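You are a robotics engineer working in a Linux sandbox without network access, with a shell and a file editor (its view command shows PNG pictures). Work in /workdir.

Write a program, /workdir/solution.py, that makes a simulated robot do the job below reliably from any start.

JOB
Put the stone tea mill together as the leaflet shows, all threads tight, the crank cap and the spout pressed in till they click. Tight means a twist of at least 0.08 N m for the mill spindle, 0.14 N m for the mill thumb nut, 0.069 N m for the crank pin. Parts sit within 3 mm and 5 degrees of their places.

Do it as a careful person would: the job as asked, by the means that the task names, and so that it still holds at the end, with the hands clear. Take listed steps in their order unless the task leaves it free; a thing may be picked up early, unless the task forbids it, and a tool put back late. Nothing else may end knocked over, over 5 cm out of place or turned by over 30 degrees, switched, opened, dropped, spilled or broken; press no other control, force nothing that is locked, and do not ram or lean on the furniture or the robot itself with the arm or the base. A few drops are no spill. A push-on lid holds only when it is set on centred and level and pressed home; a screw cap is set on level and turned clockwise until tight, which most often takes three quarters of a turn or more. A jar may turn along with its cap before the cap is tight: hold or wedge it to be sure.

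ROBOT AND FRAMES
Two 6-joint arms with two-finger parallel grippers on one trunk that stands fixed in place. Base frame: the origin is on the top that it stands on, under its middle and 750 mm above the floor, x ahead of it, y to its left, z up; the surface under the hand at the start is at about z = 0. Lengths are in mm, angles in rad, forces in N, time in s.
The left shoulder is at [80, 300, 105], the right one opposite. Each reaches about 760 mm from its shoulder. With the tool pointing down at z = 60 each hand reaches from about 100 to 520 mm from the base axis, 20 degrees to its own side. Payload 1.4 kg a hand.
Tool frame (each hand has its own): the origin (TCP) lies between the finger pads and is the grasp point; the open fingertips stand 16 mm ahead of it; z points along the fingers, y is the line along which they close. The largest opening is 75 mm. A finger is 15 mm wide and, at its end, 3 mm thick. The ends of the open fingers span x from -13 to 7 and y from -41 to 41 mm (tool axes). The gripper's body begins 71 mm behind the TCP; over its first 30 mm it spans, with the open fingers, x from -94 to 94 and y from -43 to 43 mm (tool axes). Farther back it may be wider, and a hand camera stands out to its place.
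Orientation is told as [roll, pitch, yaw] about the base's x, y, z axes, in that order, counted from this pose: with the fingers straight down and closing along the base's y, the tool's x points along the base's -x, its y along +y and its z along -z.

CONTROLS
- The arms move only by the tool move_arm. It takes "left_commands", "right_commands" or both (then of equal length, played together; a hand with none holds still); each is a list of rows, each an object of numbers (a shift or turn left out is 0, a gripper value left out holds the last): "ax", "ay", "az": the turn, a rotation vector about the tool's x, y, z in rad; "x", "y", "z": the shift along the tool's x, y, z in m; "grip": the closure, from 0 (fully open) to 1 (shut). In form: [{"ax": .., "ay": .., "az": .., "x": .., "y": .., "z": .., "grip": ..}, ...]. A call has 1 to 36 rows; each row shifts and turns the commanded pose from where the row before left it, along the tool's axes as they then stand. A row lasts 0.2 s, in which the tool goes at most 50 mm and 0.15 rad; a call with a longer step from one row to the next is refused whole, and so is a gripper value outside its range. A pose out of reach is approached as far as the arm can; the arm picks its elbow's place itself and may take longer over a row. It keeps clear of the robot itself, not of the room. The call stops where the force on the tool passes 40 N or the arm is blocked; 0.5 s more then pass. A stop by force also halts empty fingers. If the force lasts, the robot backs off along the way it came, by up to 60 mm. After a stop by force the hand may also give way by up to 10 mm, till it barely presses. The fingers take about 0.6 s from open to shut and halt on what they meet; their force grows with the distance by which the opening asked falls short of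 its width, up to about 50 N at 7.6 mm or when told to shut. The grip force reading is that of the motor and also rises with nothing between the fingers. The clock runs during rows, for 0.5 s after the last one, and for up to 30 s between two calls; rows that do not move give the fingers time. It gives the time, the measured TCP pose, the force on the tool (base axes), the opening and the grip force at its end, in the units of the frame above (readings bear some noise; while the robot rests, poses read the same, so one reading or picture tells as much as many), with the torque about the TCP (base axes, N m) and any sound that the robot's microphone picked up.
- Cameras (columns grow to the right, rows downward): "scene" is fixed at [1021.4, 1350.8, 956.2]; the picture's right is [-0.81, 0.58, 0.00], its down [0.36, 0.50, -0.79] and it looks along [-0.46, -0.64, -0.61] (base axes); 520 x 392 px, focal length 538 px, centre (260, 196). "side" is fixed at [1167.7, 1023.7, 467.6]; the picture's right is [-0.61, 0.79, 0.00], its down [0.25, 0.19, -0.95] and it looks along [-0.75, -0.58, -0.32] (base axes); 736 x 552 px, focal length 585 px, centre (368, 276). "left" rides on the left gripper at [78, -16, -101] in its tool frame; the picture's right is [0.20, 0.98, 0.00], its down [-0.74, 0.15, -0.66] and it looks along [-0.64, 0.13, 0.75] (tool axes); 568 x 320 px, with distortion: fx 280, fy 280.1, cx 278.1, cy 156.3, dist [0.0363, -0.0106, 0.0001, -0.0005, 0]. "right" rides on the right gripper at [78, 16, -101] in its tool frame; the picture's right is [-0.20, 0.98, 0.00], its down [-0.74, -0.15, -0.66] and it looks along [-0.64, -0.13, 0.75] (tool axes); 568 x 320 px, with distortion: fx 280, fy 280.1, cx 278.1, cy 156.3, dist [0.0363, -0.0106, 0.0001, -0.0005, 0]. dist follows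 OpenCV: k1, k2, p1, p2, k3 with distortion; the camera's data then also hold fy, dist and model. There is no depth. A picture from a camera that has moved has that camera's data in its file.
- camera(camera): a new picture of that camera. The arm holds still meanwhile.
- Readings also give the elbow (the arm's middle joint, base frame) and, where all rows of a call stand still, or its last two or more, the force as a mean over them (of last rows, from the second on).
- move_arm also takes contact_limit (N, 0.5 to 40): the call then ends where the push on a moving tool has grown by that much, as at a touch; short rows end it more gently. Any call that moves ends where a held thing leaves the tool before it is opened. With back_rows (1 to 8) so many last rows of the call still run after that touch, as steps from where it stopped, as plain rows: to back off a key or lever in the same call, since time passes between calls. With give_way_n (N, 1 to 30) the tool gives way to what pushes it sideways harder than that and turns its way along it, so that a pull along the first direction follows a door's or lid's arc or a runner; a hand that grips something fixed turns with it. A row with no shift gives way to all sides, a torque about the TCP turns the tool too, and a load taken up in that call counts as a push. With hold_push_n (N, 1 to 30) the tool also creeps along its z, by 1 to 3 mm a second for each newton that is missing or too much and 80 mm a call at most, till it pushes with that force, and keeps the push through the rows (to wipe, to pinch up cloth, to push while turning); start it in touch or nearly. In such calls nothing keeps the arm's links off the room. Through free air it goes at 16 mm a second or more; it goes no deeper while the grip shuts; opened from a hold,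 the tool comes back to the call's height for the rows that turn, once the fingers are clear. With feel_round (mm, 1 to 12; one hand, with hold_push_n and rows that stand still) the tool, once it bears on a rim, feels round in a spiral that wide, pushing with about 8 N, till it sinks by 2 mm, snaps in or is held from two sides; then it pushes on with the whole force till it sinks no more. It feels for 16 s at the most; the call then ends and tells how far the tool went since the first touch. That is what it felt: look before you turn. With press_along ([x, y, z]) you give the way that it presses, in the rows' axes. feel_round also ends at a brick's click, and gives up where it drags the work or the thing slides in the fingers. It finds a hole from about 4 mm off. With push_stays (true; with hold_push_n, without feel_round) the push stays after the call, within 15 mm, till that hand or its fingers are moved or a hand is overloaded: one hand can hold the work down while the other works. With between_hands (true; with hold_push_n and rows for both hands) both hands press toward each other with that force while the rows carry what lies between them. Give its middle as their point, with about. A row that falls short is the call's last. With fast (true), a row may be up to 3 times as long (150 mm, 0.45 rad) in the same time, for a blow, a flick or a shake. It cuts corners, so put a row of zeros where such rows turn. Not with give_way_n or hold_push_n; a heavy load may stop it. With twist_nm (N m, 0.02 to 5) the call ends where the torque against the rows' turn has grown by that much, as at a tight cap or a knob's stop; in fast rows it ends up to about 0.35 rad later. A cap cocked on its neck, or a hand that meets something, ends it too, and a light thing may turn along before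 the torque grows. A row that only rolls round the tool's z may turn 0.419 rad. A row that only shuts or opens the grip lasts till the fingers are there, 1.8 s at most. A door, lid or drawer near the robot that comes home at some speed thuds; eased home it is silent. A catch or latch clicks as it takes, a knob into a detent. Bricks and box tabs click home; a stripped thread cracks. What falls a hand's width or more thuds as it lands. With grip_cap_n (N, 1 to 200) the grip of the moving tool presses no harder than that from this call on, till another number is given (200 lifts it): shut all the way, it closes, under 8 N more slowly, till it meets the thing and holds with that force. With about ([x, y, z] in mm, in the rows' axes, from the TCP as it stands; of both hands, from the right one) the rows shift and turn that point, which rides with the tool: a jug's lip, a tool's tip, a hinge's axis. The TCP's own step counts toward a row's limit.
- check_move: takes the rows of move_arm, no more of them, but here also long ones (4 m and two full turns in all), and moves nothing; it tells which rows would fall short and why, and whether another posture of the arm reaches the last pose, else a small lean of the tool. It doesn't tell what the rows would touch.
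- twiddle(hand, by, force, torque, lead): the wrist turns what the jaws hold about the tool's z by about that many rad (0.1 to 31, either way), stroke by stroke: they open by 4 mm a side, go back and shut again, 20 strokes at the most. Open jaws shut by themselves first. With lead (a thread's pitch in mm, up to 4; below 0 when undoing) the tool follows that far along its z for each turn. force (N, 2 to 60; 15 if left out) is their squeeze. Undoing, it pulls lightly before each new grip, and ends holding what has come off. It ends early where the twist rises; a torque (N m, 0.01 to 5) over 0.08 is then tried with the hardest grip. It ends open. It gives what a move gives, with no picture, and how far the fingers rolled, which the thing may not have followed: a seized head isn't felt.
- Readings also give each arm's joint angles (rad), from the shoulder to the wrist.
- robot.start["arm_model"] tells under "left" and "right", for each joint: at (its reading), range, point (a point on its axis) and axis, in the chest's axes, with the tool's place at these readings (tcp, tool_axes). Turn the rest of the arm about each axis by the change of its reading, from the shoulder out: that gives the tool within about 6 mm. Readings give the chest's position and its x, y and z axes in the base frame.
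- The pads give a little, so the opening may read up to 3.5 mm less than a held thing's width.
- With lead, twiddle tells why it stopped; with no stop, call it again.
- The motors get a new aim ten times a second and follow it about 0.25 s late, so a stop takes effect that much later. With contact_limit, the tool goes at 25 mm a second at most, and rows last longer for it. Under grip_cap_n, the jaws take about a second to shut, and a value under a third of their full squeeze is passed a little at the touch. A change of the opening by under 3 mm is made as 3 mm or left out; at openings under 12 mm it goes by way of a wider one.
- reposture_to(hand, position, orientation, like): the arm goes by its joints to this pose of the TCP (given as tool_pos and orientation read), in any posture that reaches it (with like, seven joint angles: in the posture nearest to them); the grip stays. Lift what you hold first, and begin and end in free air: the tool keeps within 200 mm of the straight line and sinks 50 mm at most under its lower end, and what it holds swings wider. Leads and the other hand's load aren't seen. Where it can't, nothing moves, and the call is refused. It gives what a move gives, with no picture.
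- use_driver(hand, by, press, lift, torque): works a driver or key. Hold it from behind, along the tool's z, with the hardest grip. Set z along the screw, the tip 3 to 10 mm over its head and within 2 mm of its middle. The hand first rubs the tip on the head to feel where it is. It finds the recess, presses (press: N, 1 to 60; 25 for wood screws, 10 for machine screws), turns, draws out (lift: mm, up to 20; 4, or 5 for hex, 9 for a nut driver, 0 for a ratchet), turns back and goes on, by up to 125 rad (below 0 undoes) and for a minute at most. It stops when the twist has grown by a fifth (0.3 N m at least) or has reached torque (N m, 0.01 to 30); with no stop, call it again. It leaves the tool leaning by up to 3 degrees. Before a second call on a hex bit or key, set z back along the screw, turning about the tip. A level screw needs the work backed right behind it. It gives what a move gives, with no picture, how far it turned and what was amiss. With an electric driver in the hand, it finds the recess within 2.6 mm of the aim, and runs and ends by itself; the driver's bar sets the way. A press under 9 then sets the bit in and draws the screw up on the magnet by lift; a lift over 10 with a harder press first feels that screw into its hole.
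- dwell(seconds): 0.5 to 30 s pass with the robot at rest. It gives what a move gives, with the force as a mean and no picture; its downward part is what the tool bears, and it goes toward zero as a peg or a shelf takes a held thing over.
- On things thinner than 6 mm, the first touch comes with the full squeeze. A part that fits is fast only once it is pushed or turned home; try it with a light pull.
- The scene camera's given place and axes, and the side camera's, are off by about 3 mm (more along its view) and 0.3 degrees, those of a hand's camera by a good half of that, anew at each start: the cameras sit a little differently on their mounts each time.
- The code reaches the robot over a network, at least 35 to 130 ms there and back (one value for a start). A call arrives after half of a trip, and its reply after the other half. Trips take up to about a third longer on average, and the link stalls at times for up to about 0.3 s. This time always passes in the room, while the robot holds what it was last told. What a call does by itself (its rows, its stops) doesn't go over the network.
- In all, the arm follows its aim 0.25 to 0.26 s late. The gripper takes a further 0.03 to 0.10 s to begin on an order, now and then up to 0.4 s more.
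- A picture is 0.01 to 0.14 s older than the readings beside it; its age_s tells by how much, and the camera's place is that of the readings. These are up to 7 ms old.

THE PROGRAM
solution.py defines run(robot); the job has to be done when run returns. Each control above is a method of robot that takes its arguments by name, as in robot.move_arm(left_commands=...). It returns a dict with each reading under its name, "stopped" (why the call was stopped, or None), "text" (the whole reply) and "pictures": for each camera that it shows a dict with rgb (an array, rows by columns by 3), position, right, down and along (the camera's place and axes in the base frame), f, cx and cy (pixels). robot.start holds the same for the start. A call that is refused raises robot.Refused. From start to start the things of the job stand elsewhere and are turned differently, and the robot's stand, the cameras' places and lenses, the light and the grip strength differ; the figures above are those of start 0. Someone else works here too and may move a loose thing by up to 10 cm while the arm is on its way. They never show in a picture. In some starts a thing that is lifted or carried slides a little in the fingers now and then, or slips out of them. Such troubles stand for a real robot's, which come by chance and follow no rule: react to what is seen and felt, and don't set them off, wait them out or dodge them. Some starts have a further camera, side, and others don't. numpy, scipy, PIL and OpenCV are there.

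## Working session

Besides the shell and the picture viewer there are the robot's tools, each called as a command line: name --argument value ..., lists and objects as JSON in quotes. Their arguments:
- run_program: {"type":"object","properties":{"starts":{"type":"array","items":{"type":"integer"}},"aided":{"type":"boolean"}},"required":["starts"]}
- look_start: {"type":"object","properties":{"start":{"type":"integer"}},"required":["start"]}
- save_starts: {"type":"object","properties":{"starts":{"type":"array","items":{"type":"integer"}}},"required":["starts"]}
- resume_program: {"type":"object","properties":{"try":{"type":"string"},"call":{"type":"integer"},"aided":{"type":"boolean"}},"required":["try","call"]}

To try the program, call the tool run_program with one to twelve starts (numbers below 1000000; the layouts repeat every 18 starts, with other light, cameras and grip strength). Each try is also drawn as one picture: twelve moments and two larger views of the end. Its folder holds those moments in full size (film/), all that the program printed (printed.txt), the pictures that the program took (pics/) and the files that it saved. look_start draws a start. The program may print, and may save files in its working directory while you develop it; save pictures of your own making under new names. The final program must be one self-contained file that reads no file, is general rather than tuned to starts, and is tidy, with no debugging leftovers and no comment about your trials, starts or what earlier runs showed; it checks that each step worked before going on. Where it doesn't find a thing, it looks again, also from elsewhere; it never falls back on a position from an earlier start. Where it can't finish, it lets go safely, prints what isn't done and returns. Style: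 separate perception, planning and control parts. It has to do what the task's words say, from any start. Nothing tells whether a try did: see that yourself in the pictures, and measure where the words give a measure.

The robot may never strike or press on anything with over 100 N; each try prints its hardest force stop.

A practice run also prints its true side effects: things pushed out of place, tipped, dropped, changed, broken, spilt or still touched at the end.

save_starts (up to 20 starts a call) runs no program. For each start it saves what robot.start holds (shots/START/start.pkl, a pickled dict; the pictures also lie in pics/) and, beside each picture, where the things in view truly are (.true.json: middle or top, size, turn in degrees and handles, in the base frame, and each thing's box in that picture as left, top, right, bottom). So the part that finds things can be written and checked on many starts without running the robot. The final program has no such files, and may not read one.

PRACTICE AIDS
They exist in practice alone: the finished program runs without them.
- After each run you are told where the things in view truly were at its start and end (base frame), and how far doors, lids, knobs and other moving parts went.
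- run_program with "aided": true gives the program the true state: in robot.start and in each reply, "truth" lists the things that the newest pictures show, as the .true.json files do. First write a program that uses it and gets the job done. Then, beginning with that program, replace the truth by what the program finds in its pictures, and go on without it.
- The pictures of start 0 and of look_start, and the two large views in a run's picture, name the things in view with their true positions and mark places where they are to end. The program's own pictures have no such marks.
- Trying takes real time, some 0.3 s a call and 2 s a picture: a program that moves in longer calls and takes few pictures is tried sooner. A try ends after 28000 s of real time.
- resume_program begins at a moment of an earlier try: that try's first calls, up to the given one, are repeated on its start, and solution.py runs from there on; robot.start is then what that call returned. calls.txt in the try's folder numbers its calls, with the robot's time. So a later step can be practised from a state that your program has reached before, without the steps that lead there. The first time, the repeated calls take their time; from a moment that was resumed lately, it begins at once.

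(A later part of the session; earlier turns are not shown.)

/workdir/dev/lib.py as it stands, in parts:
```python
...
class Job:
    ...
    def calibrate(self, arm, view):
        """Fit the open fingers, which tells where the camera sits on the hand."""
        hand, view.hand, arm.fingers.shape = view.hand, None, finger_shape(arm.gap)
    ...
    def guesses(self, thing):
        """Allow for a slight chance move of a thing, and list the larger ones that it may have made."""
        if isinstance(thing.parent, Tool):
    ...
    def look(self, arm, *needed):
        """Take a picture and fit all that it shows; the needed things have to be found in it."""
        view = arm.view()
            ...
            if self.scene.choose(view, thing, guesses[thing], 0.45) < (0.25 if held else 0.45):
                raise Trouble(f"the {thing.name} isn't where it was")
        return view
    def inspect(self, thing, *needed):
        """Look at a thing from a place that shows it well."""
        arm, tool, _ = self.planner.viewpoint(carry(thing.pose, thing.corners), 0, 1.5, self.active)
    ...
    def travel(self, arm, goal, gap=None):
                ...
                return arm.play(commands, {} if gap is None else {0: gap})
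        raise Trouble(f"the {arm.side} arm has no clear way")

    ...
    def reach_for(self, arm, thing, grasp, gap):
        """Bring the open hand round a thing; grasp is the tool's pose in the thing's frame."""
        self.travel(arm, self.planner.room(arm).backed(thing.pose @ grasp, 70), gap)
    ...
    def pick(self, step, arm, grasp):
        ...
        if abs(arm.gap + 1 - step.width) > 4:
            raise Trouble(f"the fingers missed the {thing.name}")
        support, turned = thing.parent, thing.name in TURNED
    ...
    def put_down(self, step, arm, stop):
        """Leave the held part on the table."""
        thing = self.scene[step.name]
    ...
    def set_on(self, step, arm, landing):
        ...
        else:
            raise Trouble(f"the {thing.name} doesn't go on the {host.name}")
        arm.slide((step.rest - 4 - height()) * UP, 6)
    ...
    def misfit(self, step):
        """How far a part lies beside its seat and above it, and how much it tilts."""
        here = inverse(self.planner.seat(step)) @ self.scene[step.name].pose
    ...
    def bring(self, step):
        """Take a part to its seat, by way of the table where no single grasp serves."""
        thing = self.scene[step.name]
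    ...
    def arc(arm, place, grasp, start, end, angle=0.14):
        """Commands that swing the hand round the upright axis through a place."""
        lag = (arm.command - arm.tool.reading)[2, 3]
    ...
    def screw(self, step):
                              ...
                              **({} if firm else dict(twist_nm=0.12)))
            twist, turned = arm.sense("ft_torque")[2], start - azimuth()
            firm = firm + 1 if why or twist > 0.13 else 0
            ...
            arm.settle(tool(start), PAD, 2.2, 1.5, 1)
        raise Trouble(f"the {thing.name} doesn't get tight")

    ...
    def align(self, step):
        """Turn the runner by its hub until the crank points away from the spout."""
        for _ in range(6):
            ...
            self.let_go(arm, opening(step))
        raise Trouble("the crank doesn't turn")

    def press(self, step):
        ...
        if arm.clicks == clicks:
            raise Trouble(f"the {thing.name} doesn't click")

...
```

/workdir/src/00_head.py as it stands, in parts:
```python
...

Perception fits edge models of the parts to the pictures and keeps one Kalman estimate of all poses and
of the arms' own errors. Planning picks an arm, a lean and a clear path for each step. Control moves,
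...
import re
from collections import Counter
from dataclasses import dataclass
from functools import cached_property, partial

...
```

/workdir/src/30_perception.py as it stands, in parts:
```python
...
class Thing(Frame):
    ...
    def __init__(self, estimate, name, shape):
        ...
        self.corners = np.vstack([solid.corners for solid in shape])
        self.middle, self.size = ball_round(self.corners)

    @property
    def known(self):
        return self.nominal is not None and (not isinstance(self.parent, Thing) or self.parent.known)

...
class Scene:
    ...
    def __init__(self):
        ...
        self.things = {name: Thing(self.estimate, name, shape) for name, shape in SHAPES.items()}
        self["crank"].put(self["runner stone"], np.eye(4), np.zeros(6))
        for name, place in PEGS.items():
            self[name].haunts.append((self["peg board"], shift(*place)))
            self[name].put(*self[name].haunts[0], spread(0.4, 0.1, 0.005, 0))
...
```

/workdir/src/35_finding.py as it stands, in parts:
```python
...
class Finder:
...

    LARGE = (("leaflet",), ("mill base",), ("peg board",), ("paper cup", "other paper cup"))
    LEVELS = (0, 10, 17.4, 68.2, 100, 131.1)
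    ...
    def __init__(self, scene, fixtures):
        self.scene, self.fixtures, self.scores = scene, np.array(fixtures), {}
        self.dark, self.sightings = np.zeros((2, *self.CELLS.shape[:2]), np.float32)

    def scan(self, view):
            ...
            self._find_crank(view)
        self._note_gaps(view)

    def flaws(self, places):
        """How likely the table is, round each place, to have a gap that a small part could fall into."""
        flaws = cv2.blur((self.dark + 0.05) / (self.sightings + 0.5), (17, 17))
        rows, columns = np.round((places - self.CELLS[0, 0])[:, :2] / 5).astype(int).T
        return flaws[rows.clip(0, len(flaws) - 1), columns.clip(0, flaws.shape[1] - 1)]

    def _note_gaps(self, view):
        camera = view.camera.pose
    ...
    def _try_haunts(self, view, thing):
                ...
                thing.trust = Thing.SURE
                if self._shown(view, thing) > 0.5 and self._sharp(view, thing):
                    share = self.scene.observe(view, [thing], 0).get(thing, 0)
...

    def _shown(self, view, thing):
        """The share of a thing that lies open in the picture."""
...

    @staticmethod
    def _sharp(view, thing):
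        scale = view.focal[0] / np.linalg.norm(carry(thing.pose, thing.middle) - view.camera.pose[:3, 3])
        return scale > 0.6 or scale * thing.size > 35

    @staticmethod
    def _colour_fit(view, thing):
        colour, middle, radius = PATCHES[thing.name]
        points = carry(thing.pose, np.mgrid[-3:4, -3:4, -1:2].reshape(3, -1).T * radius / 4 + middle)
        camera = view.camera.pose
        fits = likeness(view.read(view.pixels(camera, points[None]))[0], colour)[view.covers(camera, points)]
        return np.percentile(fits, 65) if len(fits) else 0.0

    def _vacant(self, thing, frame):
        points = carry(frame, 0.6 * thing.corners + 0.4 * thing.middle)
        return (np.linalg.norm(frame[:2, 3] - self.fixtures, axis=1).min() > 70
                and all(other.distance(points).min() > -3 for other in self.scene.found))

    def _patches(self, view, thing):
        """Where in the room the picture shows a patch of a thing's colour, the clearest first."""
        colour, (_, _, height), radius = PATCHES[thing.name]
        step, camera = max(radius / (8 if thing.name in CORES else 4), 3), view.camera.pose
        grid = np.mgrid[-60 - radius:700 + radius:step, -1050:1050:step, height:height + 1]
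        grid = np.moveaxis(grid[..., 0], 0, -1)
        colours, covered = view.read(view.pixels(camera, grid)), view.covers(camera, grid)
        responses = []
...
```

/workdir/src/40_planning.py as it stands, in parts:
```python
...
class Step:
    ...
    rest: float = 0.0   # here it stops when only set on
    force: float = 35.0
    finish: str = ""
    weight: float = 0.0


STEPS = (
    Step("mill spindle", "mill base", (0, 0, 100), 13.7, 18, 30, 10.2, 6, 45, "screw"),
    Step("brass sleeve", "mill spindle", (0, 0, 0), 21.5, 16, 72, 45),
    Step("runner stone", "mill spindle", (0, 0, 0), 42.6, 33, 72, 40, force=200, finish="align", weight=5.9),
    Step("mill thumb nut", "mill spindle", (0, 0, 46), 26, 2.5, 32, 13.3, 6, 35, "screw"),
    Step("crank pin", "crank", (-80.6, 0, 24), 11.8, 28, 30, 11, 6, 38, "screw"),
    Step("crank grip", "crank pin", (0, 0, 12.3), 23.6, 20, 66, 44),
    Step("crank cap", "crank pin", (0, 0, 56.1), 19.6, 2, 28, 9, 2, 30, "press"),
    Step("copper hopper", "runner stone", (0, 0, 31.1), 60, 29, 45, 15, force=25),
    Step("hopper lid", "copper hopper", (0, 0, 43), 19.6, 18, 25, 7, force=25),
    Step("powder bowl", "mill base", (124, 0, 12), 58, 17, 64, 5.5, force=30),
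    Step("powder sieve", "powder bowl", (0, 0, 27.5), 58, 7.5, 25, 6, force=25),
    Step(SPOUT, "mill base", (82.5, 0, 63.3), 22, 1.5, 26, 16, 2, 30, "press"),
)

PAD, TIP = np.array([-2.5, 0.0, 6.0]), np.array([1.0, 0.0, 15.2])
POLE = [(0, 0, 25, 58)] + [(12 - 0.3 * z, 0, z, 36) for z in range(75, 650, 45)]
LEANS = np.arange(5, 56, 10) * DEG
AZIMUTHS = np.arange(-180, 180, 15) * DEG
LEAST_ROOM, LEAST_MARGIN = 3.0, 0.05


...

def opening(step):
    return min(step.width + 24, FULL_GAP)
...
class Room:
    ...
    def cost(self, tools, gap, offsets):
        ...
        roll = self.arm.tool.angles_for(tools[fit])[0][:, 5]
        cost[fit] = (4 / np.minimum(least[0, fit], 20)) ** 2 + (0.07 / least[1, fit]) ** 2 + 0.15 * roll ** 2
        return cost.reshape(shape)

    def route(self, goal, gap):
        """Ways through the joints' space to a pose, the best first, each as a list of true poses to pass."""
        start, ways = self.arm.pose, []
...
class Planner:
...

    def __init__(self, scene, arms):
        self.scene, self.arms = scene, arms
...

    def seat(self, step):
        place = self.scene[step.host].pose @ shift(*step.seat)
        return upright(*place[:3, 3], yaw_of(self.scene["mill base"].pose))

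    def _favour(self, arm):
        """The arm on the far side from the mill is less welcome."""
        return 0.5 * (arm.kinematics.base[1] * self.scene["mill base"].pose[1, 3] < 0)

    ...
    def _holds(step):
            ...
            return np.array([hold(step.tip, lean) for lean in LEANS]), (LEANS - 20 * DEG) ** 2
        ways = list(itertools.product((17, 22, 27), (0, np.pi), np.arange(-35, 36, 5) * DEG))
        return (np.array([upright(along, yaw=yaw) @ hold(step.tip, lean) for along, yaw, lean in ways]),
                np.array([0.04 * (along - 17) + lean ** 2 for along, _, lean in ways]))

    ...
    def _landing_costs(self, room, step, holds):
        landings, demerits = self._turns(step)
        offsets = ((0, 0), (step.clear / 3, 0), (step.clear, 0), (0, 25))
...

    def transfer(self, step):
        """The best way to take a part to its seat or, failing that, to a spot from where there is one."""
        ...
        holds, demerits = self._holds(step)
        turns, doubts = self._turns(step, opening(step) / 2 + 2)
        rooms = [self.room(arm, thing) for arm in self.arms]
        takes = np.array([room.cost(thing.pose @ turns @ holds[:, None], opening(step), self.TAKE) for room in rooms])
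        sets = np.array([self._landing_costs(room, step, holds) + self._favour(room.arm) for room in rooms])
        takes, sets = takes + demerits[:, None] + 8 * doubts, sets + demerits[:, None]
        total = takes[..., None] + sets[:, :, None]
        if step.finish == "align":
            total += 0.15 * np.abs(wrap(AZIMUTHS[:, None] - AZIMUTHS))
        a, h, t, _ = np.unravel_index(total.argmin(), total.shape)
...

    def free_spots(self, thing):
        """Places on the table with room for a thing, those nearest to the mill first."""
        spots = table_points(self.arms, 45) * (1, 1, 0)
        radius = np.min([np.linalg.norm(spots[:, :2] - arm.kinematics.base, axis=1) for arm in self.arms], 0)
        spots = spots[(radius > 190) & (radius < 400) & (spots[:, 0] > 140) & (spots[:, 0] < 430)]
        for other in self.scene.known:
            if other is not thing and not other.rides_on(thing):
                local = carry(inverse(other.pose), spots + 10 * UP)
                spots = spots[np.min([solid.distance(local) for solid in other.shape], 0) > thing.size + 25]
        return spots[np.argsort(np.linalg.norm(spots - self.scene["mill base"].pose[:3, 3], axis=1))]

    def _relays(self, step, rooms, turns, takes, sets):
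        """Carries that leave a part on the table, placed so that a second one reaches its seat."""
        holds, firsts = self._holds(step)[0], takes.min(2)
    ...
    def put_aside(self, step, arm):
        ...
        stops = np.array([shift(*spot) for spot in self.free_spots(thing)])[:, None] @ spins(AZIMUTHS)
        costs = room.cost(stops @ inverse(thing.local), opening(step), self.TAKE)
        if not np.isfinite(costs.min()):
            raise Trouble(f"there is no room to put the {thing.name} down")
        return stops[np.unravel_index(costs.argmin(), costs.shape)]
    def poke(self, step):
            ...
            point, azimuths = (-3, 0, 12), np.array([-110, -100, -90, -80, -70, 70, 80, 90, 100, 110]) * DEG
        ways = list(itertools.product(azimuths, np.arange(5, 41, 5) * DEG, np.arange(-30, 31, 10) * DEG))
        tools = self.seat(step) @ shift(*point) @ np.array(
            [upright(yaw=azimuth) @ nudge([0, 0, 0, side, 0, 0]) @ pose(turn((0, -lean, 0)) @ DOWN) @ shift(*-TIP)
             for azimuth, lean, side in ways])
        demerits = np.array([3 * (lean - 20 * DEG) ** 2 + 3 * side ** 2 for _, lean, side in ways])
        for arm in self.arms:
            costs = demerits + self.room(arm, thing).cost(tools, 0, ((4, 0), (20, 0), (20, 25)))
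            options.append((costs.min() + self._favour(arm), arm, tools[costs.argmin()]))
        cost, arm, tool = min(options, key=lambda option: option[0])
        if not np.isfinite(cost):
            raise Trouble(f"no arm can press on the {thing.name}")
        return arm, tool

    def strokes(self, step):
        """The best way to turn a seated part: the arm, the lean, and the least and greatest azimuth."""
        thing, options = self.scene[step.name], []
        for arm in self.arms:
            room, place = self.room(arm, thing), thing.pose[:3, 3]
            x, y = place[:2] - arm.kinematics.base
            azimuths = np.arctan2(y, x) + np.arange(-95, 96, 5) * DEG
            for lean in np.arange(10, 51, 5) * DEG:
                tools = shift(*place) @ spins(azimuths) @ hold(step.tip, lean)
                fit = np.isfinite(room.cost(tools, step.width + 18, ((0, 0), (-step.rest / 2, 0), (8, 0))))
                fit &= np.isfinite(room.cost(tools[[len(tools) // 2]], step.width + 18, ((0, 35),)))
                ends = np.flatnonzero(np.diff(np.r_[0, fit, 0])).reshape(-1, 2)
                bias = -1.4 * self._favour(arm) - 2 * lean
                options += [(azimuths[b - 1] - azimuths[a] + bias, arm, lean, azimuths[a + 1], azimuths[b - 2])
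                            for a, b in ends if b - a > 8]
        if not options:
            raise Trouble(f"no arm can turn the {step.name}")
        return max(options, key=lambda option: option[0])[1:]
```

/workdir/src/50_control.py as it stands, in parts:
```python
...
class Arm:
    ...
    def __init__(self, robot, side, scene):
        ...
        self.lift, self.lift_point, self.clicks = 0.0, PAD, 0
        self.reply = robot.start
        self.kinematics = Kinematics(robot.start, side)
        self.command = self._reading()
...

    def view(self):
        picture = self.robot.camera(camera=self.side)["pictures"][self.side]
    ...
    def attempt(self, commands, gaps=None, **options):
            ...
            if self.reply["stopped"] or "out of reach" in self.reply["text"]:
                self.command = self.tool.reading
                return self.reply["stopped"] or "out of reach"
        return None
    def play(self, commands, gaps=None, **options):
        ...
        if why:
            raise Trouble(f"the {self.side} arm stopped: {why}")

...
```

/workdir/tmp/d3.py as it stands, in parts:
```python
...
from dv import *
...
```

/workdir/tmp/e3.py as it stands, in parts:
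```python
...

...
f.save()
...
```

```bash
cd /workdir && cat > tmp/e1.py <<'E'
import sys; sys.path.insert(0,'/workdir/dev')
from ed import File
f=File('src/40_planning.py')
f.between('    force: float = 35.0','PAD, TIP =','''    force: float = 35.0
    prepare: str = ""   # what is done before it is fetched
    finish: str = ""    # what is done once it is set on
    weight: float = 0.0
    out: float = 0.0    # it comes down so far out from the mill's axis, and is then pushed in


STEPS = (
    Step("mill spindle", "mill base", (0, 0, 100), 13.7, 18, 30, 10.2, 6, 45, finish="screw"),
    Step("brass sleeve", "mill spindle", (0, 0, 0), 21.5, 16, 72, 45),
    Step("runner stone", "mill spindle", (0, 0, 0), 42.6, 33, 72, 40, force=200, finish="align", weight=5.9),
    Step("mill thumb nut", "mill spindle", (0, 0, 46.5), 26, 2.5, 32, 12.8, 6, 35, finish="screw"),
    Step("crank pin", "crank", (-80.6, 0, 26), 11.8, 28, 28, 9, 6, 38, finish="screw"),
    Step("crank grip", "crank pin", (0, 0, 12.3), 23.6, 20, 66, 44),
    Step("crank cap", "crank pin", (0, 0, 56.8), 19.6, 3, 28, 8.3, 1, 200, finish="press"),
    Step("copper hopper", "runner stone", (0, 0, 31.6), 60, 29, 45, 14.5, force=25, prepare="align"),
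    Step("hopper lid", "copper hopper", (0, 0, 43.3), 19.6, 18, 25, 7, force=25),
    Step("powder bowl", "mill base", (124, 0, 12), 58, 17, 64, 5.5, force=30),
    Step("powder sieve", "powder bowl", (0, 0, 27.5), 58, 7.5, 25, 6, force=25),
    Step(SPOUT, "mill base", (81.3, 0, 65.3), 22, 1.5, 24, 14.3, 1, 30, "swing", "press", out=2.5),
)
RUNNER = STEPS[2]

''')
f.rep('LEAST_ROOM, LEAST_MARGIN = 3.0, 0.05\n','''LEAST_ROOM, LEAST_MARGIN, BARRED = 3.0, 0.05, 15.0
PIVOT, CORNER = shift(x=-85), np.array([150.0, 82.0, 7.0])
''')
f.rep('''def opening(step):''','''def pointing(ways):
    """The tool's poses with its shut fingertips on the origin, for each azimuth, lean and lean to the side."""
    return np.array([upright(yaw=azimuth) @ pose(turn((side, 0, 0)) @ turn((0, -lean, 0)) @ DOWN) @ shift(*-TIP)
                     for azimuth, lean, side in ways])


def opening(step):''')
f.rep('''        cost[fit] = (4 / np.minimum(least[0, fit], 20)) ** 2 + (0.07 / least[1, fit]) ** 2 + 0.15 * roll ** 2
''','''        cost[fit] = (4 / np.minimum(least[0, fit], 20)) ** 2 + (0.07 / least[1, fit]) ** 2 + 0.15 * roll ** 2
        for failed, penalty in self.arm.failures:
            alike = (tools[:, :3, :3] * failed[:3, :3]).sum((1, 2)) > 1 + 2 * np.cos(20 * DEG)
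            cost += penalty * (alike & (np.linalg.norm(tools[:, :3, 3] - failed[:3, 3], axis=1) < 40))
''')
f.between('    def __init__(self, scene, arms):','    def seat(','''    def __init__(self, scene, arms, finder):
        self.scene, self.arms, self.finder, self.mill = scene, arms, finder, scene["mill base"]

    def room(self, arm, *ignore):
        other, = (one for one in self.arms if one is not arm)
        return Room(self.scene, arm, other, ignore)

    def viewpoint(self, points, worths, seen, detail, active):
        """The arm and the pose whose picture adds most to how well (0 to 1) the points have been seen, and how
        well it shows each. detail is the wanted number of pixels to a millimetre."""
        options, floor = [], 320 if self.scene["leaflet"].lost else 0
        for arm in self.arms:
            tools = lookouts(arm)
            room, margin = self.room(arm).judge(tools, FULL_GAP, carried=True)
            tools = tools[(room > 35) & (margin > 0.1) & (tools[:, 2, 3] > floor)]
            cameras = tools @ arm.mount
            quality = np.array([arm.lens.sharpness(camera, points) for camera in cameras]).clip(0, detail) / detail
            way = np.abs(arm.tool.angles_for(tools)[0] - arm.tool.angles).max(1) + 4 * (active not in (arm, None))
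            effort = 1 + way / 12 + sum(penalty * (np.linalg.norm(tools[:, :3, 3] - failed[:3, 3], axis=1) < 130)
                                        for failed, penalty in arm.failures) / 3
            for k in np.argsort(-np.maximum(quality - seen, 0) @ worths / effort)[:12]:
                shown = quality[k] * self.scene.open_to(cameras[k, :3, 3], points)
                options.append((np.maximum(shown - seen, 0) @ worths / effort[k], arm, tools[k], shown))
        return max(options, key=lambda option: option[0])[1:]

    def close_up(self, places, active):
        """The arm and the pose from which to see the first of some things well, and the others if possible.
        Each is given with the pose at which it is looked for."""
        clouds = [carry(frame, thing.outline) for thing, frame in places]
        worths = np.concatenate([np.full(len(cloud), (0.25 if number else 1) / len(cloud))
                                 for number, cloud in enumerate(clouds)])
        return self.viewpoint(np.vstack(clouds), worths, 0, 1.4, active)[:2]

''')
f.rep('yaw_of(self.scene["mill base"].pose))','yaw_of(self.mill.pose))')
f.rep('self.scene["mill base"].pose[1, 3]','self.mill.pose[1, 3]')
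f.rep('''itertools.product((17, 22, 27), (0, np.pi)''','''itertools.product((-15, 0, 17, 22, 27), (0, np.pi)''')
f.rep('''0.04 * (along - 17) + lean''','''0.04 * abs(along - 17) + lean''')
f.between('    @staticmethod\n    def _turns','    def transfer','''    @staticmethod
    def _turns(step):
        """The turns about its own axis with which a part may be taken, and their demerits. The spout may be
        taken tipped sideways, with the hand raised so that the lower finger stays clear."""
        if step.name != SPOUT:
            return spins(AZIMUTHS), 0 * AZIMUTHS
        tips = np.arange(-15, 16, 5) * DEG
        return (np.array([shift(z=25 * abs(np.sin(tip)) + 9 * np.cos(tip)) @ nudge([0, 0, 0, tip, 0, 0])
                          @ shift(z=-9) for tip in tips]), 100 * tips ** 2)

    @staticmethod
    def _landings(step):
        return spins([0] if step.name == SPOUT else AZIMUTHS)

    def _landing_costs(self, room, step, holds):
        offsets = ((0, 0), (step.clear / 3, 0), (step.clear, 0), (0, 25))
        return room.cost(self.seat(step) @ self._landings(step) @ holds[:, None], release(step), offsets)

    def landing(self, step, arm):
        """The best turn over its seat for the part as the arm holds it; None if there is none."""
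        costs = self._landing_costs(self.room(arm), step, inverse(self.scene[step.name].local)[None])[0]
        costs += 0.15 * np.abs(AZIMUTHS) if step is RUNNER else 0
        return self._landings(step)[costs.argmin()] if costs.min() < BARRED else None

''')
f.rep('self._turns(step, opening(step) / 2 + 2)','self._turns(step)')
f.rep('self.room(arm, thing) for arm in self.arms]\n        takes','self.room(arm, *self.scene.family(thing)[:1]) for arm in self.arms]\n        takes')
f.rep('self.room(arm, *self.scene.family(thing)[:1])','self.room(arm, thing)')
f.rep('+ 8 * doubts','+ doubts')
f.rep('if step.finish == "align":\n            total','if step is RUNNER:\n            total')
f.between('    def free_spots','    def _relays','''    def free_spots(self, thing):
        """Places on the table with room for a thing, the soundest and nearest to the mill first."""
        spots = table_points(self.arms, 35) * (1, 1, 0)
        radius = np.min([np.linalg.norm(spots[:, :2] - arm.kinematics.base, axis=1) for arm in self.arms], 0)
        spots = spots[(radius > 190) & (radius < 400) & (spots[:, 0] > 120)]
        spots = spots[self.finder.on_table(spots)]
        for other in self.scene.known:
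            if other not in self.scene.family(thing) and not other.rides_on(Tool):
                spots = spots[other.distance(spots + 10 * UP) > thing.size + 25]
        distance = np.linalg.norm(spots - self.mill.pose[:3, 3], axis=1)
        return spots[np.argsort(distance + 4000 * self.finder.flaws(spots))]

''')
f.rep('''        costs = room.cost(stops @ inverse(thing.local), opening(step), self.TAKE)
''','''        costs = room.cost(stops @ inverse(thing.local), opening(step), self.TAKE)
        costs += 0.05 * np.arange(len(stops))[:, None]
''')
f.between('        ways = list(itertools.product(azimuths, np.arange(5, 41','    def strokes','''        ways = list(itertools.product(azimuths, np.arange(5, 41, 5) * DEG, np.arange(-30, 31, 10) * DEG))
        demerits = np.array([3 * (lean - 20 * DEG) ** 2 + 3 * side ** 2 for _, lean, side in ways])
        tools = shift(*point) @ pointing(ways)
        for arm in self.arms:
            costs = demerits + self.room(arm, thing).cost(self.seat(step) @ tools, 0, ((4, 0), (20, 0), (20, 25)))
            options.append((costs.min() + self._favour(arm), arm, tools[costs.argmin()]))
        cost, arm, tool = min(options, key=lambda option: option[0])
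        if not np.isfinite(cost):
            raise Trouble(f"no arm can press on the {thing.name}")
        return arm, tool

    @contextmanager
    def _swung(self, angle):
        """Suppose the mill turned about its back."""
        before = self.scene.state
        self.mill.loosen(np.zeros(6), self.mill.local @ PIVOT, np.r_[0, 0, 0, 0, 0, angle])
        yield
        self.scene.state = before

    def swing(self, step):
        """By how much the mill has to be turned for a hand to bring a part to its seat with ease."""
        holds, demerits = self._holds(step)
        others = [thing for thing in self.scene.known if not thing.rides_on(self.mill) and thing is not self.mill
                  and thing.name != step.name and not thing.rides_on(Tool)]
        options = []
        for angle in np.arange(-45, 46, 3) * DEG:
            with self._swung(angle):
                cost = min((self._landing_costs(self.room(arm, self.scene[step.name]), step, holds)[:, 0]
                            + demerits).min() for arm in self.arms)
                rim = carry(self.mill.pose, self.mill.outline)
                if angle == 0 or all(other.distance(rim).min() > 12 for other in others):
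                    options.append((cost + 4 * abs(angle) + 1.5 * (abs(angle) > 0.01), angle))
        return min(options)[1]

    def shove(self, angle):
        """The arm that turns the mill by this angle with its shut fingertips, and the tool's pose in the mill's
        frame, a little off the board's front corner."""
        ways = list(itertools.product(AZIMUTHS, np.arange(5, 46, 10) * DEG, np.arange(-20, 21, 10) * DEG))
        tools = shift(*(CORNER + (0, 16, 0)) * (1, -np.sign(angle), 1)) @ pointing(ways)
        demerits = np.array([(lean - 20 * DEG) ** 2 + 2 * side ** 2 for _, lean, side in ways])
        options = []
        for arm in self.arms:
            costs = demerits + self.room(arm).cost(self.mill.pose @ tools, 0, ((0, 0), (20, 0), (20, 30)))
            for share in (0.5, 1):
                with self._swung(share * angle):
                    costs += self.room(arm).cost(self.mill.pose @ tools, 0, ((0, 0), (20, 0)))
            options.append((costs.min(), arm, tools[costs.argmin()]))
        cost, arm, tool = min(options, key=lambda option: option[0])
        if not np.isfinite(cost):
            raise Trouble("no arm can turn the mill")
        return arm, tool

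''')
f.rep('''                fit = np.isfinite(room.cost(tools, step.width + 18, ((0, 0), (-step.rest / 2, 0), (8, 0))))
                fit &= np.isfinite(room.cost(tools[[len(tools) // 2]], step.width + 18, ((0, 35),)))
''','''                fit = room.cost(tools, step.width + 18, ((0, 0), (-step.rest / 2, 0), (8, 0))) < BARRED
                fit &= np.isfinite(room.cost(tools[[len(tools) // 2]], step.width + 18, ((0, 35),)))
''')
f.save()

f=File('src/00_head.py')
f.rep('from collections import Counter\n','from collections import Counter\nfrom contextlib import contextmanager, suppress\n')
f.save()

f=File('src/30_perception.py')
f.rep('''        self.middle, self.size = ball_round(self.corners)

    @property
    def known''','''        self.middle, self.size = ball_round(self.corners)
        self.outline = self.corners[ConvexHull(self.corners).vertices]

    @property
    def known''')
f.save()

f=File('src/35_finding.py')
f.rep('''        self.dark, self.sightings =''','''        self.stands = list(fixtures)
        self.dark, self.sightings =''')
f.rep('''        self._note_gaps(view)

''','''        self._note_gaps(view)
        self.stands += [point[:2] for thing in scene.found if thing.trust == Thing.SURE and not thing.parent
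                        for point in carry(thing.pose, thing.outline[thing.outline[:, 2] < 5])]

    def on_table(self, places):
        """Which places lie among those on which something has been seen to stand."""
        return Delaunay(self.stands).find_simplex(places[:, :2]) >= 0

''')
f.save()

f=File('src/50_control.py')
f.rep('''        self.reply = robot.start
''','''        self.reply, self.aim, self.failures = robot.start, None, []
''')
f.rep('''                self.command = self.tool.reading
''','''                self.command, self.lift = self.tool.reading, 0.0
''')
f.rep('raise Trouble(f"the {self.side} arm stopped: {why}")','raise (Trouble if "left the tool" in why else Blocked)(f"the {self.side} arm {why}")')
f.rep('return self.reply["stopped"] or "out of reach"','return self.reply["stopped"] or "stopped: out of reach"')
f.rep('''    def view(self):''','''    def spans(self, width):
        """Whether the fingers stand as they would on a thing of this width."""
        return abs(self.gap + 1 - width) < 4

    def view(self):''')
f.save()
E
python3 tmp/e1.py && cat > src/60_job.py <<'E'
# ======================================================================================================
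# The job
# ======================================================================================================

class Skills:
    """Looking and moving about. One arm works at a time, while the other rests."""

    GOOD = 0.5
    SLIDE = np.array([2.0, 0.15, 2.5, 0.004, 0.04, 0.004])

    def __init__(self, robot):
        self.robot, self.scene = robot, Scene()
        self.arms, self.active = [Arm(robot, side, self.scene) for side in ("left", "right")], None
        self.overhead = Frame(self.scene.estimate)
        self.overhead.put(None, picture_pose(robot.start["pictures"]["scene"]), spread(3, 5, 0.005, 0.005))
        self.finder = Finder(self.scene, [(0, 0)] + [arm.kinematics.base for arm in self.arms])
        self.planner = Planner(self.scene, self.arms, self.finder)
        self.mill, self.runner, self.crank = (self.scene[name] for name in ("mill base", "runner stone", "crank"))
        self.glances = Counter()

    # ---- looking -------------------------------------------------------------------------------------

    def calibrate(self, arm, view):
        """Fit the open fingers, which tells where the camera sits on the hand."""
        hand, view.hand, arm.fingers.shape = view.hand, None, finger_shape(arm.gap)
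        self.scene.observe(view, [arm.fingers], 0.55)
        view.hand = hand

    def guesses(self, thing):
        """Allow for a slight chance move of a thing, and list the larger ones that it may have made."""
        if isinstance(thing.parent, Tool):
            thing.loosen(0.08 * self.SLIDE, shift(*PAD))
            return [partial(thing.loosen, self.SLIDE, shift(*PAD), np.r_[0, 0, 0, 0, swing, 0])
                    for swing in (0, 0.1, -0.1, 0.2, -0.2, 0.3, -0.3)]
        if thing is self.crank:
            self.runner.loosen(spread(0, 0, 0, 0.02))
            return [partial(self.runner.loosen, spread(0, 0, 0, 0.05), None, np.r_[0, 0, 0, 0, 0, swing])
                    for swing in (0.1, -0.1, 0.22, -0.22, 0.34, -0.34)]
        thing.loosen(spread(0.5, 0.03, 0, 0.005 * (thing.name in TURNED)))
        return [partial(thing.loosen, spread(3.5, 0.1, 0, 0.03 * (thing.name in TURNED)), None,
                        np.r_[0, 0, 0, 0, 0, swing]) for swing in [0] + [np.pi] * (thing.name == SPOUT)]

    def look(self, arm, *needed):
        """Take a picture and fit all that it shows; the needed things have to be found in it."""
        scene, view = self.scene, arm.view()
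        guesses = {thing: self.guesses(thing) for thing in needed}
        groups = {thing: [thing] for thing in needed}
        if self.crank in needed:
            groups[self.crank] += [rider for rider in scene.family(self.crank)[1:] if rider not in needed]
        others = [thing for thing in scene.in_view(view)
                  if thing not in sum(groups.values(), []) and not thing.rides_on(arm.tool)]
        for thing, share in scene.observe(view, others, self.GOOD).items():
            if share < 0.2 and not thing.parent and self.finder.shown(view, thing) > 0.95:
                self.doubt(thing)
        for thing in needed:
            held = thing.parent is arm.tool
            if scene.choose(view, groups[thing], guesses[thing], 0.45) < (0.25 if held else 0.45):
                if not held:
                    self.doubt(thing)
                raise Trouble(f"the {thing.name} isn't where it was")
        return view

    def bearers(self, thing):
        """The crank, if the thing goes round with it."""
        return [self.crank] * (thing is self.crank or thing.rides_on(self.crank))

    def doubt(self, thing):
        """Have a thing searched for again. One on a peg may have been moved with its board."""
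        if thing.parent is self.scene["peg board"]:
            self.doubt(thing.parent)
        thing.trust = Thing.LOST if thing.parent and thing is not self.crank else Thing.SIGHTED
        self.glances[thing] = 0

    def look_out(self, arm, tool):
        loaded = any(thing.parent is arm.tool for thing in self.scene.found)
        self.travel(arm, tool, None if loaded else FULL_GAP)

    def inspect(self, thing):
        """Look at a thing from a place that shows it well."""
        arm, tool = self.planner.close_up([(thing, thing.pose)], self.active)
        self.look_out(arm, tool)
        self.look(arm, thing)

    def leads(self, wanted):
        """The things that deserve a closer look, each with the pose at which to look for it."""
        leads = [(thing, thing.pose) for thing in self.scene.found
                 if thing.trust == Thing.SIGHTED and self.glances[thing] < (1 if thing.name in BYSTANDERS else 3)]
        for thing in wanted:
            haunts = [host.pose @ local for host, local in thing.haunts if not host.lost]
            if thing.trust == Thing.LOST and self.glances[thing] < len(haunts):
                leads.append((thing, haunts[self.glances[thing]]))
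        return sorted(leads, key=lambda lead: (lead[0].name in BYSTANDERS, self.glances[lead[0]]))

    def survey(self, wanted):
        """Look round, from ever new places, until the wanted things are found and nothing is in doubt."""
        table = table_points(self.arms)
        seen = np.zeros(len(table))
        for count in range(30):
            lost, leads = [thing for thing in wanted if thing.lost], self.leads(wanted)
            if not lost and not leads:
                return
            if count == (4 if self.active else 0):
                self.park()
                self.finder.scan(View(self.robot.camera(camera="scene")["pictures"]["scene"], self.overhead))
                continue
            if leads:
                self.glances[leads[0][0]] += 1
                arm, tool = self.planner.close_up(leads, self.active)
            else:
                middles = [thing.pose[:3, 3] for thing in lost + [self.mill] if thing.known][:1]
                worths = 0.05 + sum(1 / (1 + ((table - middle) ** 2).sum(1) / 200 ** 2) for middle in middles)
                detail = 0.9 if min(thing.size for thing in lost) < 60 else 0.4
                arm, tool, shown = self.planner.viewpoint(table, worths + 0 * seen, seen, detail, self.active)
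                if np.maximum(shown - seen, 0).sum() < 8:
                    return
                seen = np.maximum(seen, shown)
            arm.failures.append((tool, 1.0))
            with suppress(Blocked):
                self.look_out(arm, tool)
            self.finder.scan(self.active.view())

    # ---- moving about --------------------------------------------------------------------------------

    def travel(self, arm, goal, gap=None, then=None):
        """Go to a pose by a clear way, if the robot can follow it and go on from there to the pose then."""
        if self.active not in (None, arm):
            self.park()
        self.active, arm.aim = arm, goal if then is None else then
        onward = [] if then is None else [arm.tool.reading_for(then)]
        for stops in itertools.islice(self.planner.room(arm).route(goal, max(gap or 0, arm.gap)), 5):
            commands = arm.joint_path(stops)
            if arm.allows(commands + onward):
                row = sum(separation(commands[0], command)[0] < 40 for command in commands[:-1][:6])
                return arm.play(commands, {} if gap is None else {row: gap})
        raise Blocked(f"the {arm.side} arm has no clear way")

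    def park(self):
        if self.active:
            self.travel(self.active, rest_pose(self.active))
        self.active = None

    def reach_for(self, arm, thing, grasp, gap):
        """Bring the open hand round a thing; grasp is the tool's pose in the thing's frame."""
        planned = thing.pose @ grasp
        self.travel(arm, self.planner.room(arm).backed(planned, 70), gap, planned)
        self.calibrate(arm, self.look(arm, *self.bearers(thing), thing))
        distance, angle = separation(planned, thing.pose @ grasp)
        if distance > 15 or angle > 15 * DEG:
            raise Trouble(f"the {thing.name} lies otherwise than planned")
        arm.go(thing.pose @ grasp @ shift(z=-26))
        self.look(arm, thing)
        arm.go(thing.pose @ grasp @ shift(z=-6))
        arm.go(thing.pose @ grasp)
        arm.settle(thing.pose @ grasp, PAD, 1.3, 1.3, 2)

    def let_go(self, arm, gap):
        if arm.lift:
            arm.play(arm.bearing(0.0))
        arm.tool.load = 0.0
        arm.open(gap)
        arm.go(self.planner.room(arm).backed(arm.pose, 50), 15)


class Assembly(Skills):
    """The leaflet's steps. Each raises Trouble where it goes wrong, and can be taken up again from there."""

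    ATTEMPTS = 7
    PROBES = ((0, 0), (0, 0), (1.5, 0), (-1.5, 0), (0, 1.5), (0, -1.5), (3, 0), (-3, 0))

    def __init__(self, robot):
        super().__init__(robot)
        self.done, self.clicked, self.turned = set(), set(), Counter()

    # ---- carrying ------------------------------------------------------------------------------------

    def pick(self, step, arm, grasp):
        thing = self.scene[step.name]
        self.reach_for(arm, thing, grasp, opening(step))
        thing.handled = True
        arm.close(step.force)
        if not arm.spans(step.width):
            self.doubt(thing)
            raise Trouble(f"the fingers missed the {thing.name}")
        support, askew = thing.parent, np.arcsin(grasp[2, 1])
        thing.hand_to(arm.tool, spread(0.4, 0.3, 0.01, 0))
        thing.loosen(np.array([0, 1.5, 0, 0.01 + abs(askew) / 2, 0, 0.01]), shift(*PAD),
                     np.r_[0, 0, 0, -askew / 2, 0, 0])
        thing.loosen(spread(0, 0, 0, 0.02 * (thing.name in TURNED)))
        if support is self.scene["peg board"]:
            support.loosen(spread(1.5, 0, 0, 0.02))
        self.lift(step, arm)
        self.look(arm, thing)

    def lift(self, step, arm):
        """Take up the held part's weight and raise it straight off what it stands on."""
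        thing = self.scene[step.name]
        beside, above, _ = self.misfit(step)
        rise = step.clear - above if beside < 15 else 40 - thing.pose[2, 3] if thing.pose[2, 3] < 25 else 15
        arm.tool.load = step.weight / 6
        start, taut = arm.pose, arm.bearing(step.weight, carry(thing.local, (0, 0, thing.middle[2])))
        arm.play(taut + straight(taut[-1], shift(z=np.clip(rise, 0, 16)) @ taut[-1], 4))
        if rise > 16:
            arm.go(shift(z=rise) @ start)

    def put_down(self, step, arm, stop):
        """Leave the held part on the table."""
        thing = self.scene[step.name]
        self.travel(arm, shift(z=30) @ stop @ inverse(thing.local), then=stop @ inverse(thing.local))
        self.look(arm, thing)
        arm.go(shift(z=8) @ stop @ inverse(thing.local))
        arm.slide((-3 - thing.pose[2, 3]) * UP, 4)
        thing.put(None, upright(*thing.pose[:2, 3], 0, yaw_of(thing.pose)),
                  spread(2.5, 0.3, 0.002, 0.03 * (thing.name in TURNED)))
        self.let_go(arm, release(step))

    def set_on(self, step, arm, landing):
        """Lower the held part onto its seat. Where it stops at the mouth, probe round about."""
        thing, host = self.scene[step.name], self.scene[step.host]

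        def goal(height, aside=(0, 0)):
            tool = self.planner.seat(step) @ shift(step.out, 0, height) @ landing @ inverse(thing.local)
            back = unit(tool[:3, 0] * (1, 1, 0))
            return shift(*aside[0] * back + aside[1] * np.cross(UP, back)) @ tool

        def line_up(tool, tolerance):
            arm.go(tool)
            arm.settle(tool, thing.local[:3, 3], tolerance, 2.5)

        def lower(height, pace):
            arm.slide((height - self.misfit(step)[1]) * UP, pace)

        self.travel(arm, goal(step.clear), then=goal(step.rest))
        self.look(arm, thing, self.mill, *self.bearers(host))
        if step.clear > step.mouth + 20:
            line_up(goal(step.clear - 4), 2.0)
        for aside in self.PROBES:
            line_up(goal(step.mouth + 6), 1.5)
            self.look(arm, thing, *self.bearers(host))
            line_up(goal(step.mouth + 3, aside), 0.7)
            lower(step.mouth - 8, 3)
            if step.finish == "press" and not step.out:
                self.push(step, arm, thing.local[:3, 3], lambda force: force >= 16 and self.misfit(step)[1] > 5.5)
                if step in self.clicked or self.misfit(step)[1] < 3 and self.misfit(step)[0] < 4:
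                    break
            elif self.misfit(step)[1] < step.mouth - 2.2:
                if step.out:
                    arm.slide(-(step.out + 3) * self.mill.pose[:3, 0], 2)
                lower(step.rest - 4, 6)
                break
        else:
            raise Trouble(f"the {thing.name} doesn't go on the {host.name}")
        thing.hand_to(host, spread(0.7, 2, 0.015, 0.01 * (thing.name in TURNED)))
        self.let_go(arm, release(step))

    def misfit(self, step):
        """How far a part lies beside its seat and above it, and how much it tilts."""
        here = inverse(self.planner.seat(step)) @ self.scene[step.name].pose
        return np.hypot(*here[:2, 3]), here[2, 3], tilt_of(here)

    def seated(self, step):
        thing, (beside, above, tilt) = self.scene[step.name], self.misfit(step)
        slack = 2 if step.finish == "press" else 1
        return (thing.parent is self.scene[step.host] and not thing.lost and beside < 4.5
                and -4 < above < step.rest + 3.5 * slack and tilt < 5 * DEG * slack)

    def bring(self, step):
        """Take a part to its seat, by way of the table where no single grasp serves."""
        thing, seat = self.scene[step.name], (self.scene[step.host], shift(*step.seat) @ shift(z=step.rest))
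        self.turned[step] = 0.0
        self.clicked.discard(step)
        for _ in range(4):
            stop = None
            if thing.rides_on(Tool):
                arm, = (arm for arm in self.arms if arm.tool is thing.parent)
            else:
                transfer = self.planner.transfer(step)
                arm, stop = transfer.arm, transfer.stop
                self.pick(step, arm, transfer.grasp)
            landing = self.planner.landing(step, arm) if stop is None else None
            if landing is None:
                self.put_down(step, arm, self.planner.put_aside(step, arm) if stop is None else stop)
                continue
            thing.haunts = [seat] + [haunt for haunt in thing.haunts if haunt[0] is not seat[0]]
            self.set_on(step, arm, landing)
            self.look(arm, *self.bearers(thing), thing)
            if self.seated(step):
                return
            break
        raise Trouble(f"the {thing.name} isn't on its seat")

    # ---- turning and pressing ------------------------------------------------------------------------

    @staticmethod
    def arc(arm, place, grasp, start, end, angle=0.14):
        """Commands that swing the hand round the upright axis through a place."""
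        lag = (arm.command - arm.tool.reading)[2, 3]
        azimuths = np.linspace(start, end, 2 + int(abs(end - start) / angle))[1:]
        return [shift(z=lag) @ arm.tool.reading_for(upright(*place, azimuth) @ grasp) for azimuth in azimuths]

    def take_for_turning(self, step, gap):
        """Bring an open hand round a seated part. Return the arm, the tool's pose at azimuth 0 over the part's
        foot, and the least, the present and the greatest azimuth."""
        thing = self.scene[step.name]
        arm, lean, *ends = self.planner.strokes(step)
        grasp, middle = hold(step.tip, lean), np.mean(ends)
        self.reach_for(arm, thing, inverse(thing.pose) @ upright(*thing.pose[:3, 3], middle) @ grasp, gap)
        for k, way in enumerate((-1, 1)):
            while not arm.allows(self.arc(arm, thing.pose[:3, 3], grasp, middle, ends[k] + 0.05 * way)):
                ends[k] -= 0.15 * way
                if (ends[k] - middle) * way < 0:
                    raise Blocked(f"the {arm.side} arm can't turn the {thing.name}")
        return arm, grasp, ends[0], middle, ends[1]

    def screw(self, step):
        """Turn a part stroke by stroke until it is down and the twist has stayed high for three strokes."""
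        thing, gap = self.scene[step.name], step.width + 18
        arm, grasp, low, middle, high = self.take_for_turning(step, gap)

        def tool(azimuth):
            return upright(*thing.pose[:3, 3], azimuth) @ grasp

        def azimuth():
            return middle + wrap(yaw_of(arm.pose @ inverse(grasp)) - middle)

        start, firm = middle, 0
        for count in range(20 + int(50 / (high - low))):
            arm.close(step.force)
            if not arm.spans(step.width):
                self.doubt(thing)
                raise Trouble(f"the fingers missed the {thing.name}")
            end = max(low, start - 0.45) if firm else low
            why = arm.attempt([arm.command] + self.arc(arm, thing.pose[:3, 3], grasp, start, end),
                              **({} if firm else dict(twist_nm=0.12)))
            if why and "torque" not in why:
                raise Blocked(f"the {arm.side} arm {why}")
            turned = start - azimuth()
            self.turned[step] += turned
            firm = firm + 1 if why or arm.sense("ft_torque")[2] > 0.13 else 0
            if not firm and self.misfit(step)[1] > 0:
                thing.nominal = shift(z=-0.9 * turned / (2 * np.pi)) @ thing.nominal
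            if count % 4 == 0 or firm:
                thing.loosen(spread(0.3, 0.5, 0.005, 0))
                self.look(arm, *self.bearers(thing))
            if firm >= 3:
                if self.turned[step] > 5.5 * 2 * np.pi or self.misfit(step)[1] < 1.5:
                    return self.let_go(arm, release(step))
                firm = 0
            arm.open(gap)
            start = min(high, azimuth() + 0.45) if firm else high
            arm.play(straight(arm.command, arm.command_for(tool(azimuth())))
                     + self.arc(arm, thing.pose[:3, 3], grasp, azimuth(), start, 0.25), fast=True)
            arm.settle(tool(start), PAD, 2.2, 1.5, 1)
        raise Trouble(f"the {thing.name} doesn't get tight")

    def align(self, step):
        """Turn the runner by its hub until the crank points away from the spout."""
        for _ in range(6):
            self.inspect(self.crank)
            miss = wrap(yaw_of(self.mill.pose) - yaw_of(self.runner.pose))
            if abs(miss) < (6 if step is RUNNER else 2.5) * DEG:
                return
            arm, grasp, low, middle, high = self.take_for_turning(RUNNER, opening(RUNNER))
            swing, place = np.clip(miss, low - high, high - low), self.runner.pose[:3, 3]
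            start = np.clip(middle, low - min(swing, 0), high - max(swing, 0))
            arm.play([arm.command] + self.arc(arm, place, grasp, middle, start))
            arm.close(45)
            self.runner.loosen(spread(0.3, 0.2, 0.003, 0.05), twist=np.r_[0, 0, 0, 0, 0, 0.93 * swing])
            arm.play(self.arc(arm, place, grasp, start, start + swing))
            arm.open(opening(RUNNER))
            arm.play(self.arc(arm, place, grasp, start + swing, middle))
            self.let_go(arm, opening(RUNNER))
        raise Trouble("the crank doesn't turn")

    def swing(self, step):
        """Where no hand can bring the part in level, push the mill round by its board's front corner."""
        for _ in range(3):
            angle = self.planner.swing(step)
            if abs(angle) < DEG or self.scene[step.name].rides_on(Tool):
                return
            self.shove(angle)

    def shove(self, angle):
        mill, way = self.mill, np.sign(angle)
        arm, tool = self.planner.shove(angle)
        goal, lever = yaw_of(mill.pose) + angle, CORNER[0] - PIVOT[0, 3]
        self.travel(arm, self.planner.room(arm).backed(shift(z=20) @ mill.pose @ tool, 30), 0.0, mill.pose @ tool)
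        self.look(arm, mill)
        arm.go(shift(z=20) @ mill.pose @ tool)
        arm.go(mill.pose @ tool, 8)
        arm.settle(mill.pose @ tool, TIP, 3, 1.5)
        for count in range(10 + int(abs(angle) * lever / 5)):
            if way * wrap(goal - yaw_of(mill.pose)) < DEG:
                break
            tip = carry(inverse(mill.pose) @ arm.pose, TIP)
            ahead = pose(mill.pose[:3, :3]) @ shift(0.5 * (CORNER[0] - tip[0]), 10 * way, 0.5 * (CORNER[2] - tip[2]))
            arm.play(straight(arm.command, shift(*ahead[:3, 3]) @ arm.command, 4))
            depth = max(way * carry(inverse(mill.pose) @ arm.pose, TIP)[1] + CORNER[1] + 5, 0)
            mill.loosen(spread(0.15 * depth, 0, 0, 0.4 * depth / lever), mill.local @ PIVOT,
                        np.r_[0, 0, 0, 0, 0, way * depth / lever])
            self.look(arm, mill)
        arm.slide(arm.tool.reading[:3, 3] - arm.command[:3, 3] - 12 * way * mill.pose[:3, 1])
        arm.slide(25 * UP)
        self.inspect(mill)

    def push(self, step, arm, point, enough=lambda force: False):
        """Press down at a point of the tool, harder and harder, until it clicks."""
        clicks = arm.clicks
        for force in range(4, 49, 4):
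            if arm.attempt(arm.bearing(-force, point)) or arm.clicks > clicks or enough(force):
                break
        arm.play(arm.bearing(0.0))
        if arm.clicks > clicks:
            self.clicked.add(step)

    def press(self, step):
        """Push a part home with the shut fingertips."""
        thing = self.scene[step.name]
        if step not in self.clicked:
            arm, tool = self.planner.poke(step)
            above = self.planner.seat(step) @ shift(z=20) @ tool
            self.travel(arm, self.planner.room(arm).backed(above, 25), 0.0, self.planner.seat(step) @ tool)
            self.look(arm, *self.bearers(thing), thing)
            above = self.planner.seat(step) @ shift(z=14) @ tool
            arm.go(above)
            arm.settle(above, TIP, 1.0, 3)
            arm.go(self.planner.seat(step) @ tool, 5)
            self.push(step, arm, TIP)
            arm.slide(20 * UP)
            arm.go(self.planner.room(arm).backed(arm.pose, 30))
            thing.loosen(spread(1, 2, 0.03, 0))
            self.look(arm, *self.bearers(thing), thing)
        if step not in self.clicked:
            raise Trouble(f"the {thing.name} doesn't click")

    # ---- the steps -----------------------------------------------------------------------------------

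    def work(self, step):
        """Do what is left of a step."""
        thing = self.scene[step.name]
        self.survey([self.mill, thing])
        for needed in (self.mill, thing):
            if needed.lost:
                raise Trouble(f"the {needed.name} isn't to be found")
        if self.seated(step):
            self.inspect(thing)
        if not self.seated(step):
            self.done.discard(step)
            if step.prepare and not thing.rides_on(Tool):
                getattr(self, step.prepare)(step)
            self.bring(step)
        if step not in self.done:
            if step.finish:
                getattr(self, step.finish)(step)
            turn_left = yaw_of(thing.local) * (step is RUNNER)
            thing.put(thing.parent, upright(*step.seat, turn_left), spread(0.4, 0.4, 0.004, 0.02 * (step is RUNNER)))
            self.done.add(step)

    def recover(self, step, trouble):
        """Get the working hand clear, and note what has become of the part."""
        arm, thing = self.active, self.scene[step.name]
        if arm is None:
            return
        if arm.aim is not None:
            arm.failures.append((arm.aim, 2 * BARRED if isinstance(trouble, Blocked) else 2.0))
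        if thing.parent is arm.tool:
            if arm.spans(step.width) and "left the tool" not in str(trouble):
                return self.lift(step, arm)
            thing.put(None, shift(*thing.pose[:2, 3]), np.zeros(6))
            thing.trust, self.glances[thing] = Thing.LOST, 0
        if self.planner.room(arm).judge(arm.pose[None], FULL_GAP)[0][0] < 25:
            self.let_go(arm, max(arm.gap, release(step)))

    def fit(self, step):
        """Work at a step until it is done. Return what stands in the way, or None."""
        trouble = None
        for arm in self.arms:
            arm.failures.clear()
        for _ in range(self.ATTEMPTS):
            try:
                return self.work(step)
            except Trouble as caught:
                trouble = caught
                with suppress(Trouble):
                    self.recover(step, trouble)
        return trouble

    def leave(self):
        """Put down what is still held, and take the hands away."""
        for step in STEPS:
            for arm in self.arms:
                if self.scene[step.name].parent is arm.tool:
                    with suppress(Trouble):
                        self.put_down(step, arm, self.planner.put_aside(step, arm))
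        with suppress(Trouble):
            self.park()

    def run(self):
        for arm in self.arms:
            arm.play(straight(arm.command, rest_pose(arm)))
        with suppress(Trouble):
            self.survey(list(self.scene.things.values()))
        loose = tuple(step for step in STEPS[7:] if not step.finish)
        for step in STEPS + loose:
            trouble = self.fit(step)
            if trouble:
                self.done.discard(step)
                print(f"Stopped at the {step.name}: {trouble}.")
                break
        self.leave()
        missing = [step.name for step in STEPS if step not in self.done]
        print("Not fitted: " + ", ".join(missing) + "." if missing else "The mill is put together.")


def run(robot):
    Assembly(robot).run()
E
sed -i 's/self\._shown(/self.shown(/g; s/def _shown(/def shown(/' src/35_finding.py; sed -i 's/F\._shown/F.shown/g' tmp/d3.py tmp/d4.py; ./build.sh; python3 -c "
import sys; sys.path.insert(0,'dev'); import lib"
```

```text
(no output)
```

```bash
cd /workdir && df -h . | tail -1 && du -sh runs runs/013_start19 runs/013_start19/* | head -30 && cat tmp/p1.py
```

```text
/dev/vda        252G  8.2G   73G  11% /
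6.4G	runs
import sys; sys.path.insert(0,'dev')
from dv import *
def lean_roll(arm,T):
    q,m=arm.tool.angles_for(T[None]); return '%2.0f/%4.0f'%(np.degrees(np.arccos(-T[2,2])),np.degrees(q[0,5]))
only=[int(x) for x in sys.argv[1].split(',')] if sys.argv[1]!='all' else range(12)
for k in map(int,sys.argv[2:]):
    r=Fake(k); job=Job(r); sc=job.scene; P=job.planner; seed(sc,shot_truth(k))
    for a in job.arms: a.tool.read(rest_pose(a))
    for i,st in enumerate(STEPS):
        th=sc[st.name]; host=sc[st.host]; line='%2d %-15s'%(k,st.name); t0=time.process_time()
        if i in only:
          try:
            for leg in range(3):
                t=P.transfer(st); a=t.arm; line+=' %s cost %.1f pick %s'%(a.side[0],t.cost,lean_roll(a,th.pose@t.grasp))
                if st.name=='bamboo spout': line+=' x%.0f lean%.0f'%(carry(t.grasp,PAD)[0],np.degrees(np.arcsin(-t.grasp[2,0])))
                if t.stop is None: break
                line+=' -> stop %s yaw %.0f;'%(t.stop[:2,3].round(),yaw_of(t.stop)/DEG); th.put(None,t.stop,np.zeros(6))
            th.put(a.tool,inverse(t.grasp),np.zeros(6)); L=P.landing(st,a)
            line+=' set %s tilt %.0f'%(lean_roll(a,P.seat(st)@L@t.grasp),tilt_of(L)/DEG)
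            if st.finish=='align': line+=' yaw %.0f'%(yaw_of(L)/DEG)
          except Trouble as e: line+=' '+str(e)
        th.put(host,inverse(host.pose)@P.seat(st),np.zeros(6))
        if i not in only: continue
        try:
            if st.finish in('screw','align'):
                a,l,a0,a1=P.strokes(st); line+='  | turn %s lean %.0f span %.0f'%(a.side[0],l/DEG,(a1-a0)/DEG)
            if st.finish=='press':
                a,T=P.poke(st); line+='  | poke %s %s side %.0f'%(a.side[0],lean_roll(a,T),np.degrees(np.arcsin(T[2,1])))
        except Trouble as e: line+=str(e)
        print(line,' cpu %.1f'%(time.process_time()-t0),flush=True)
```

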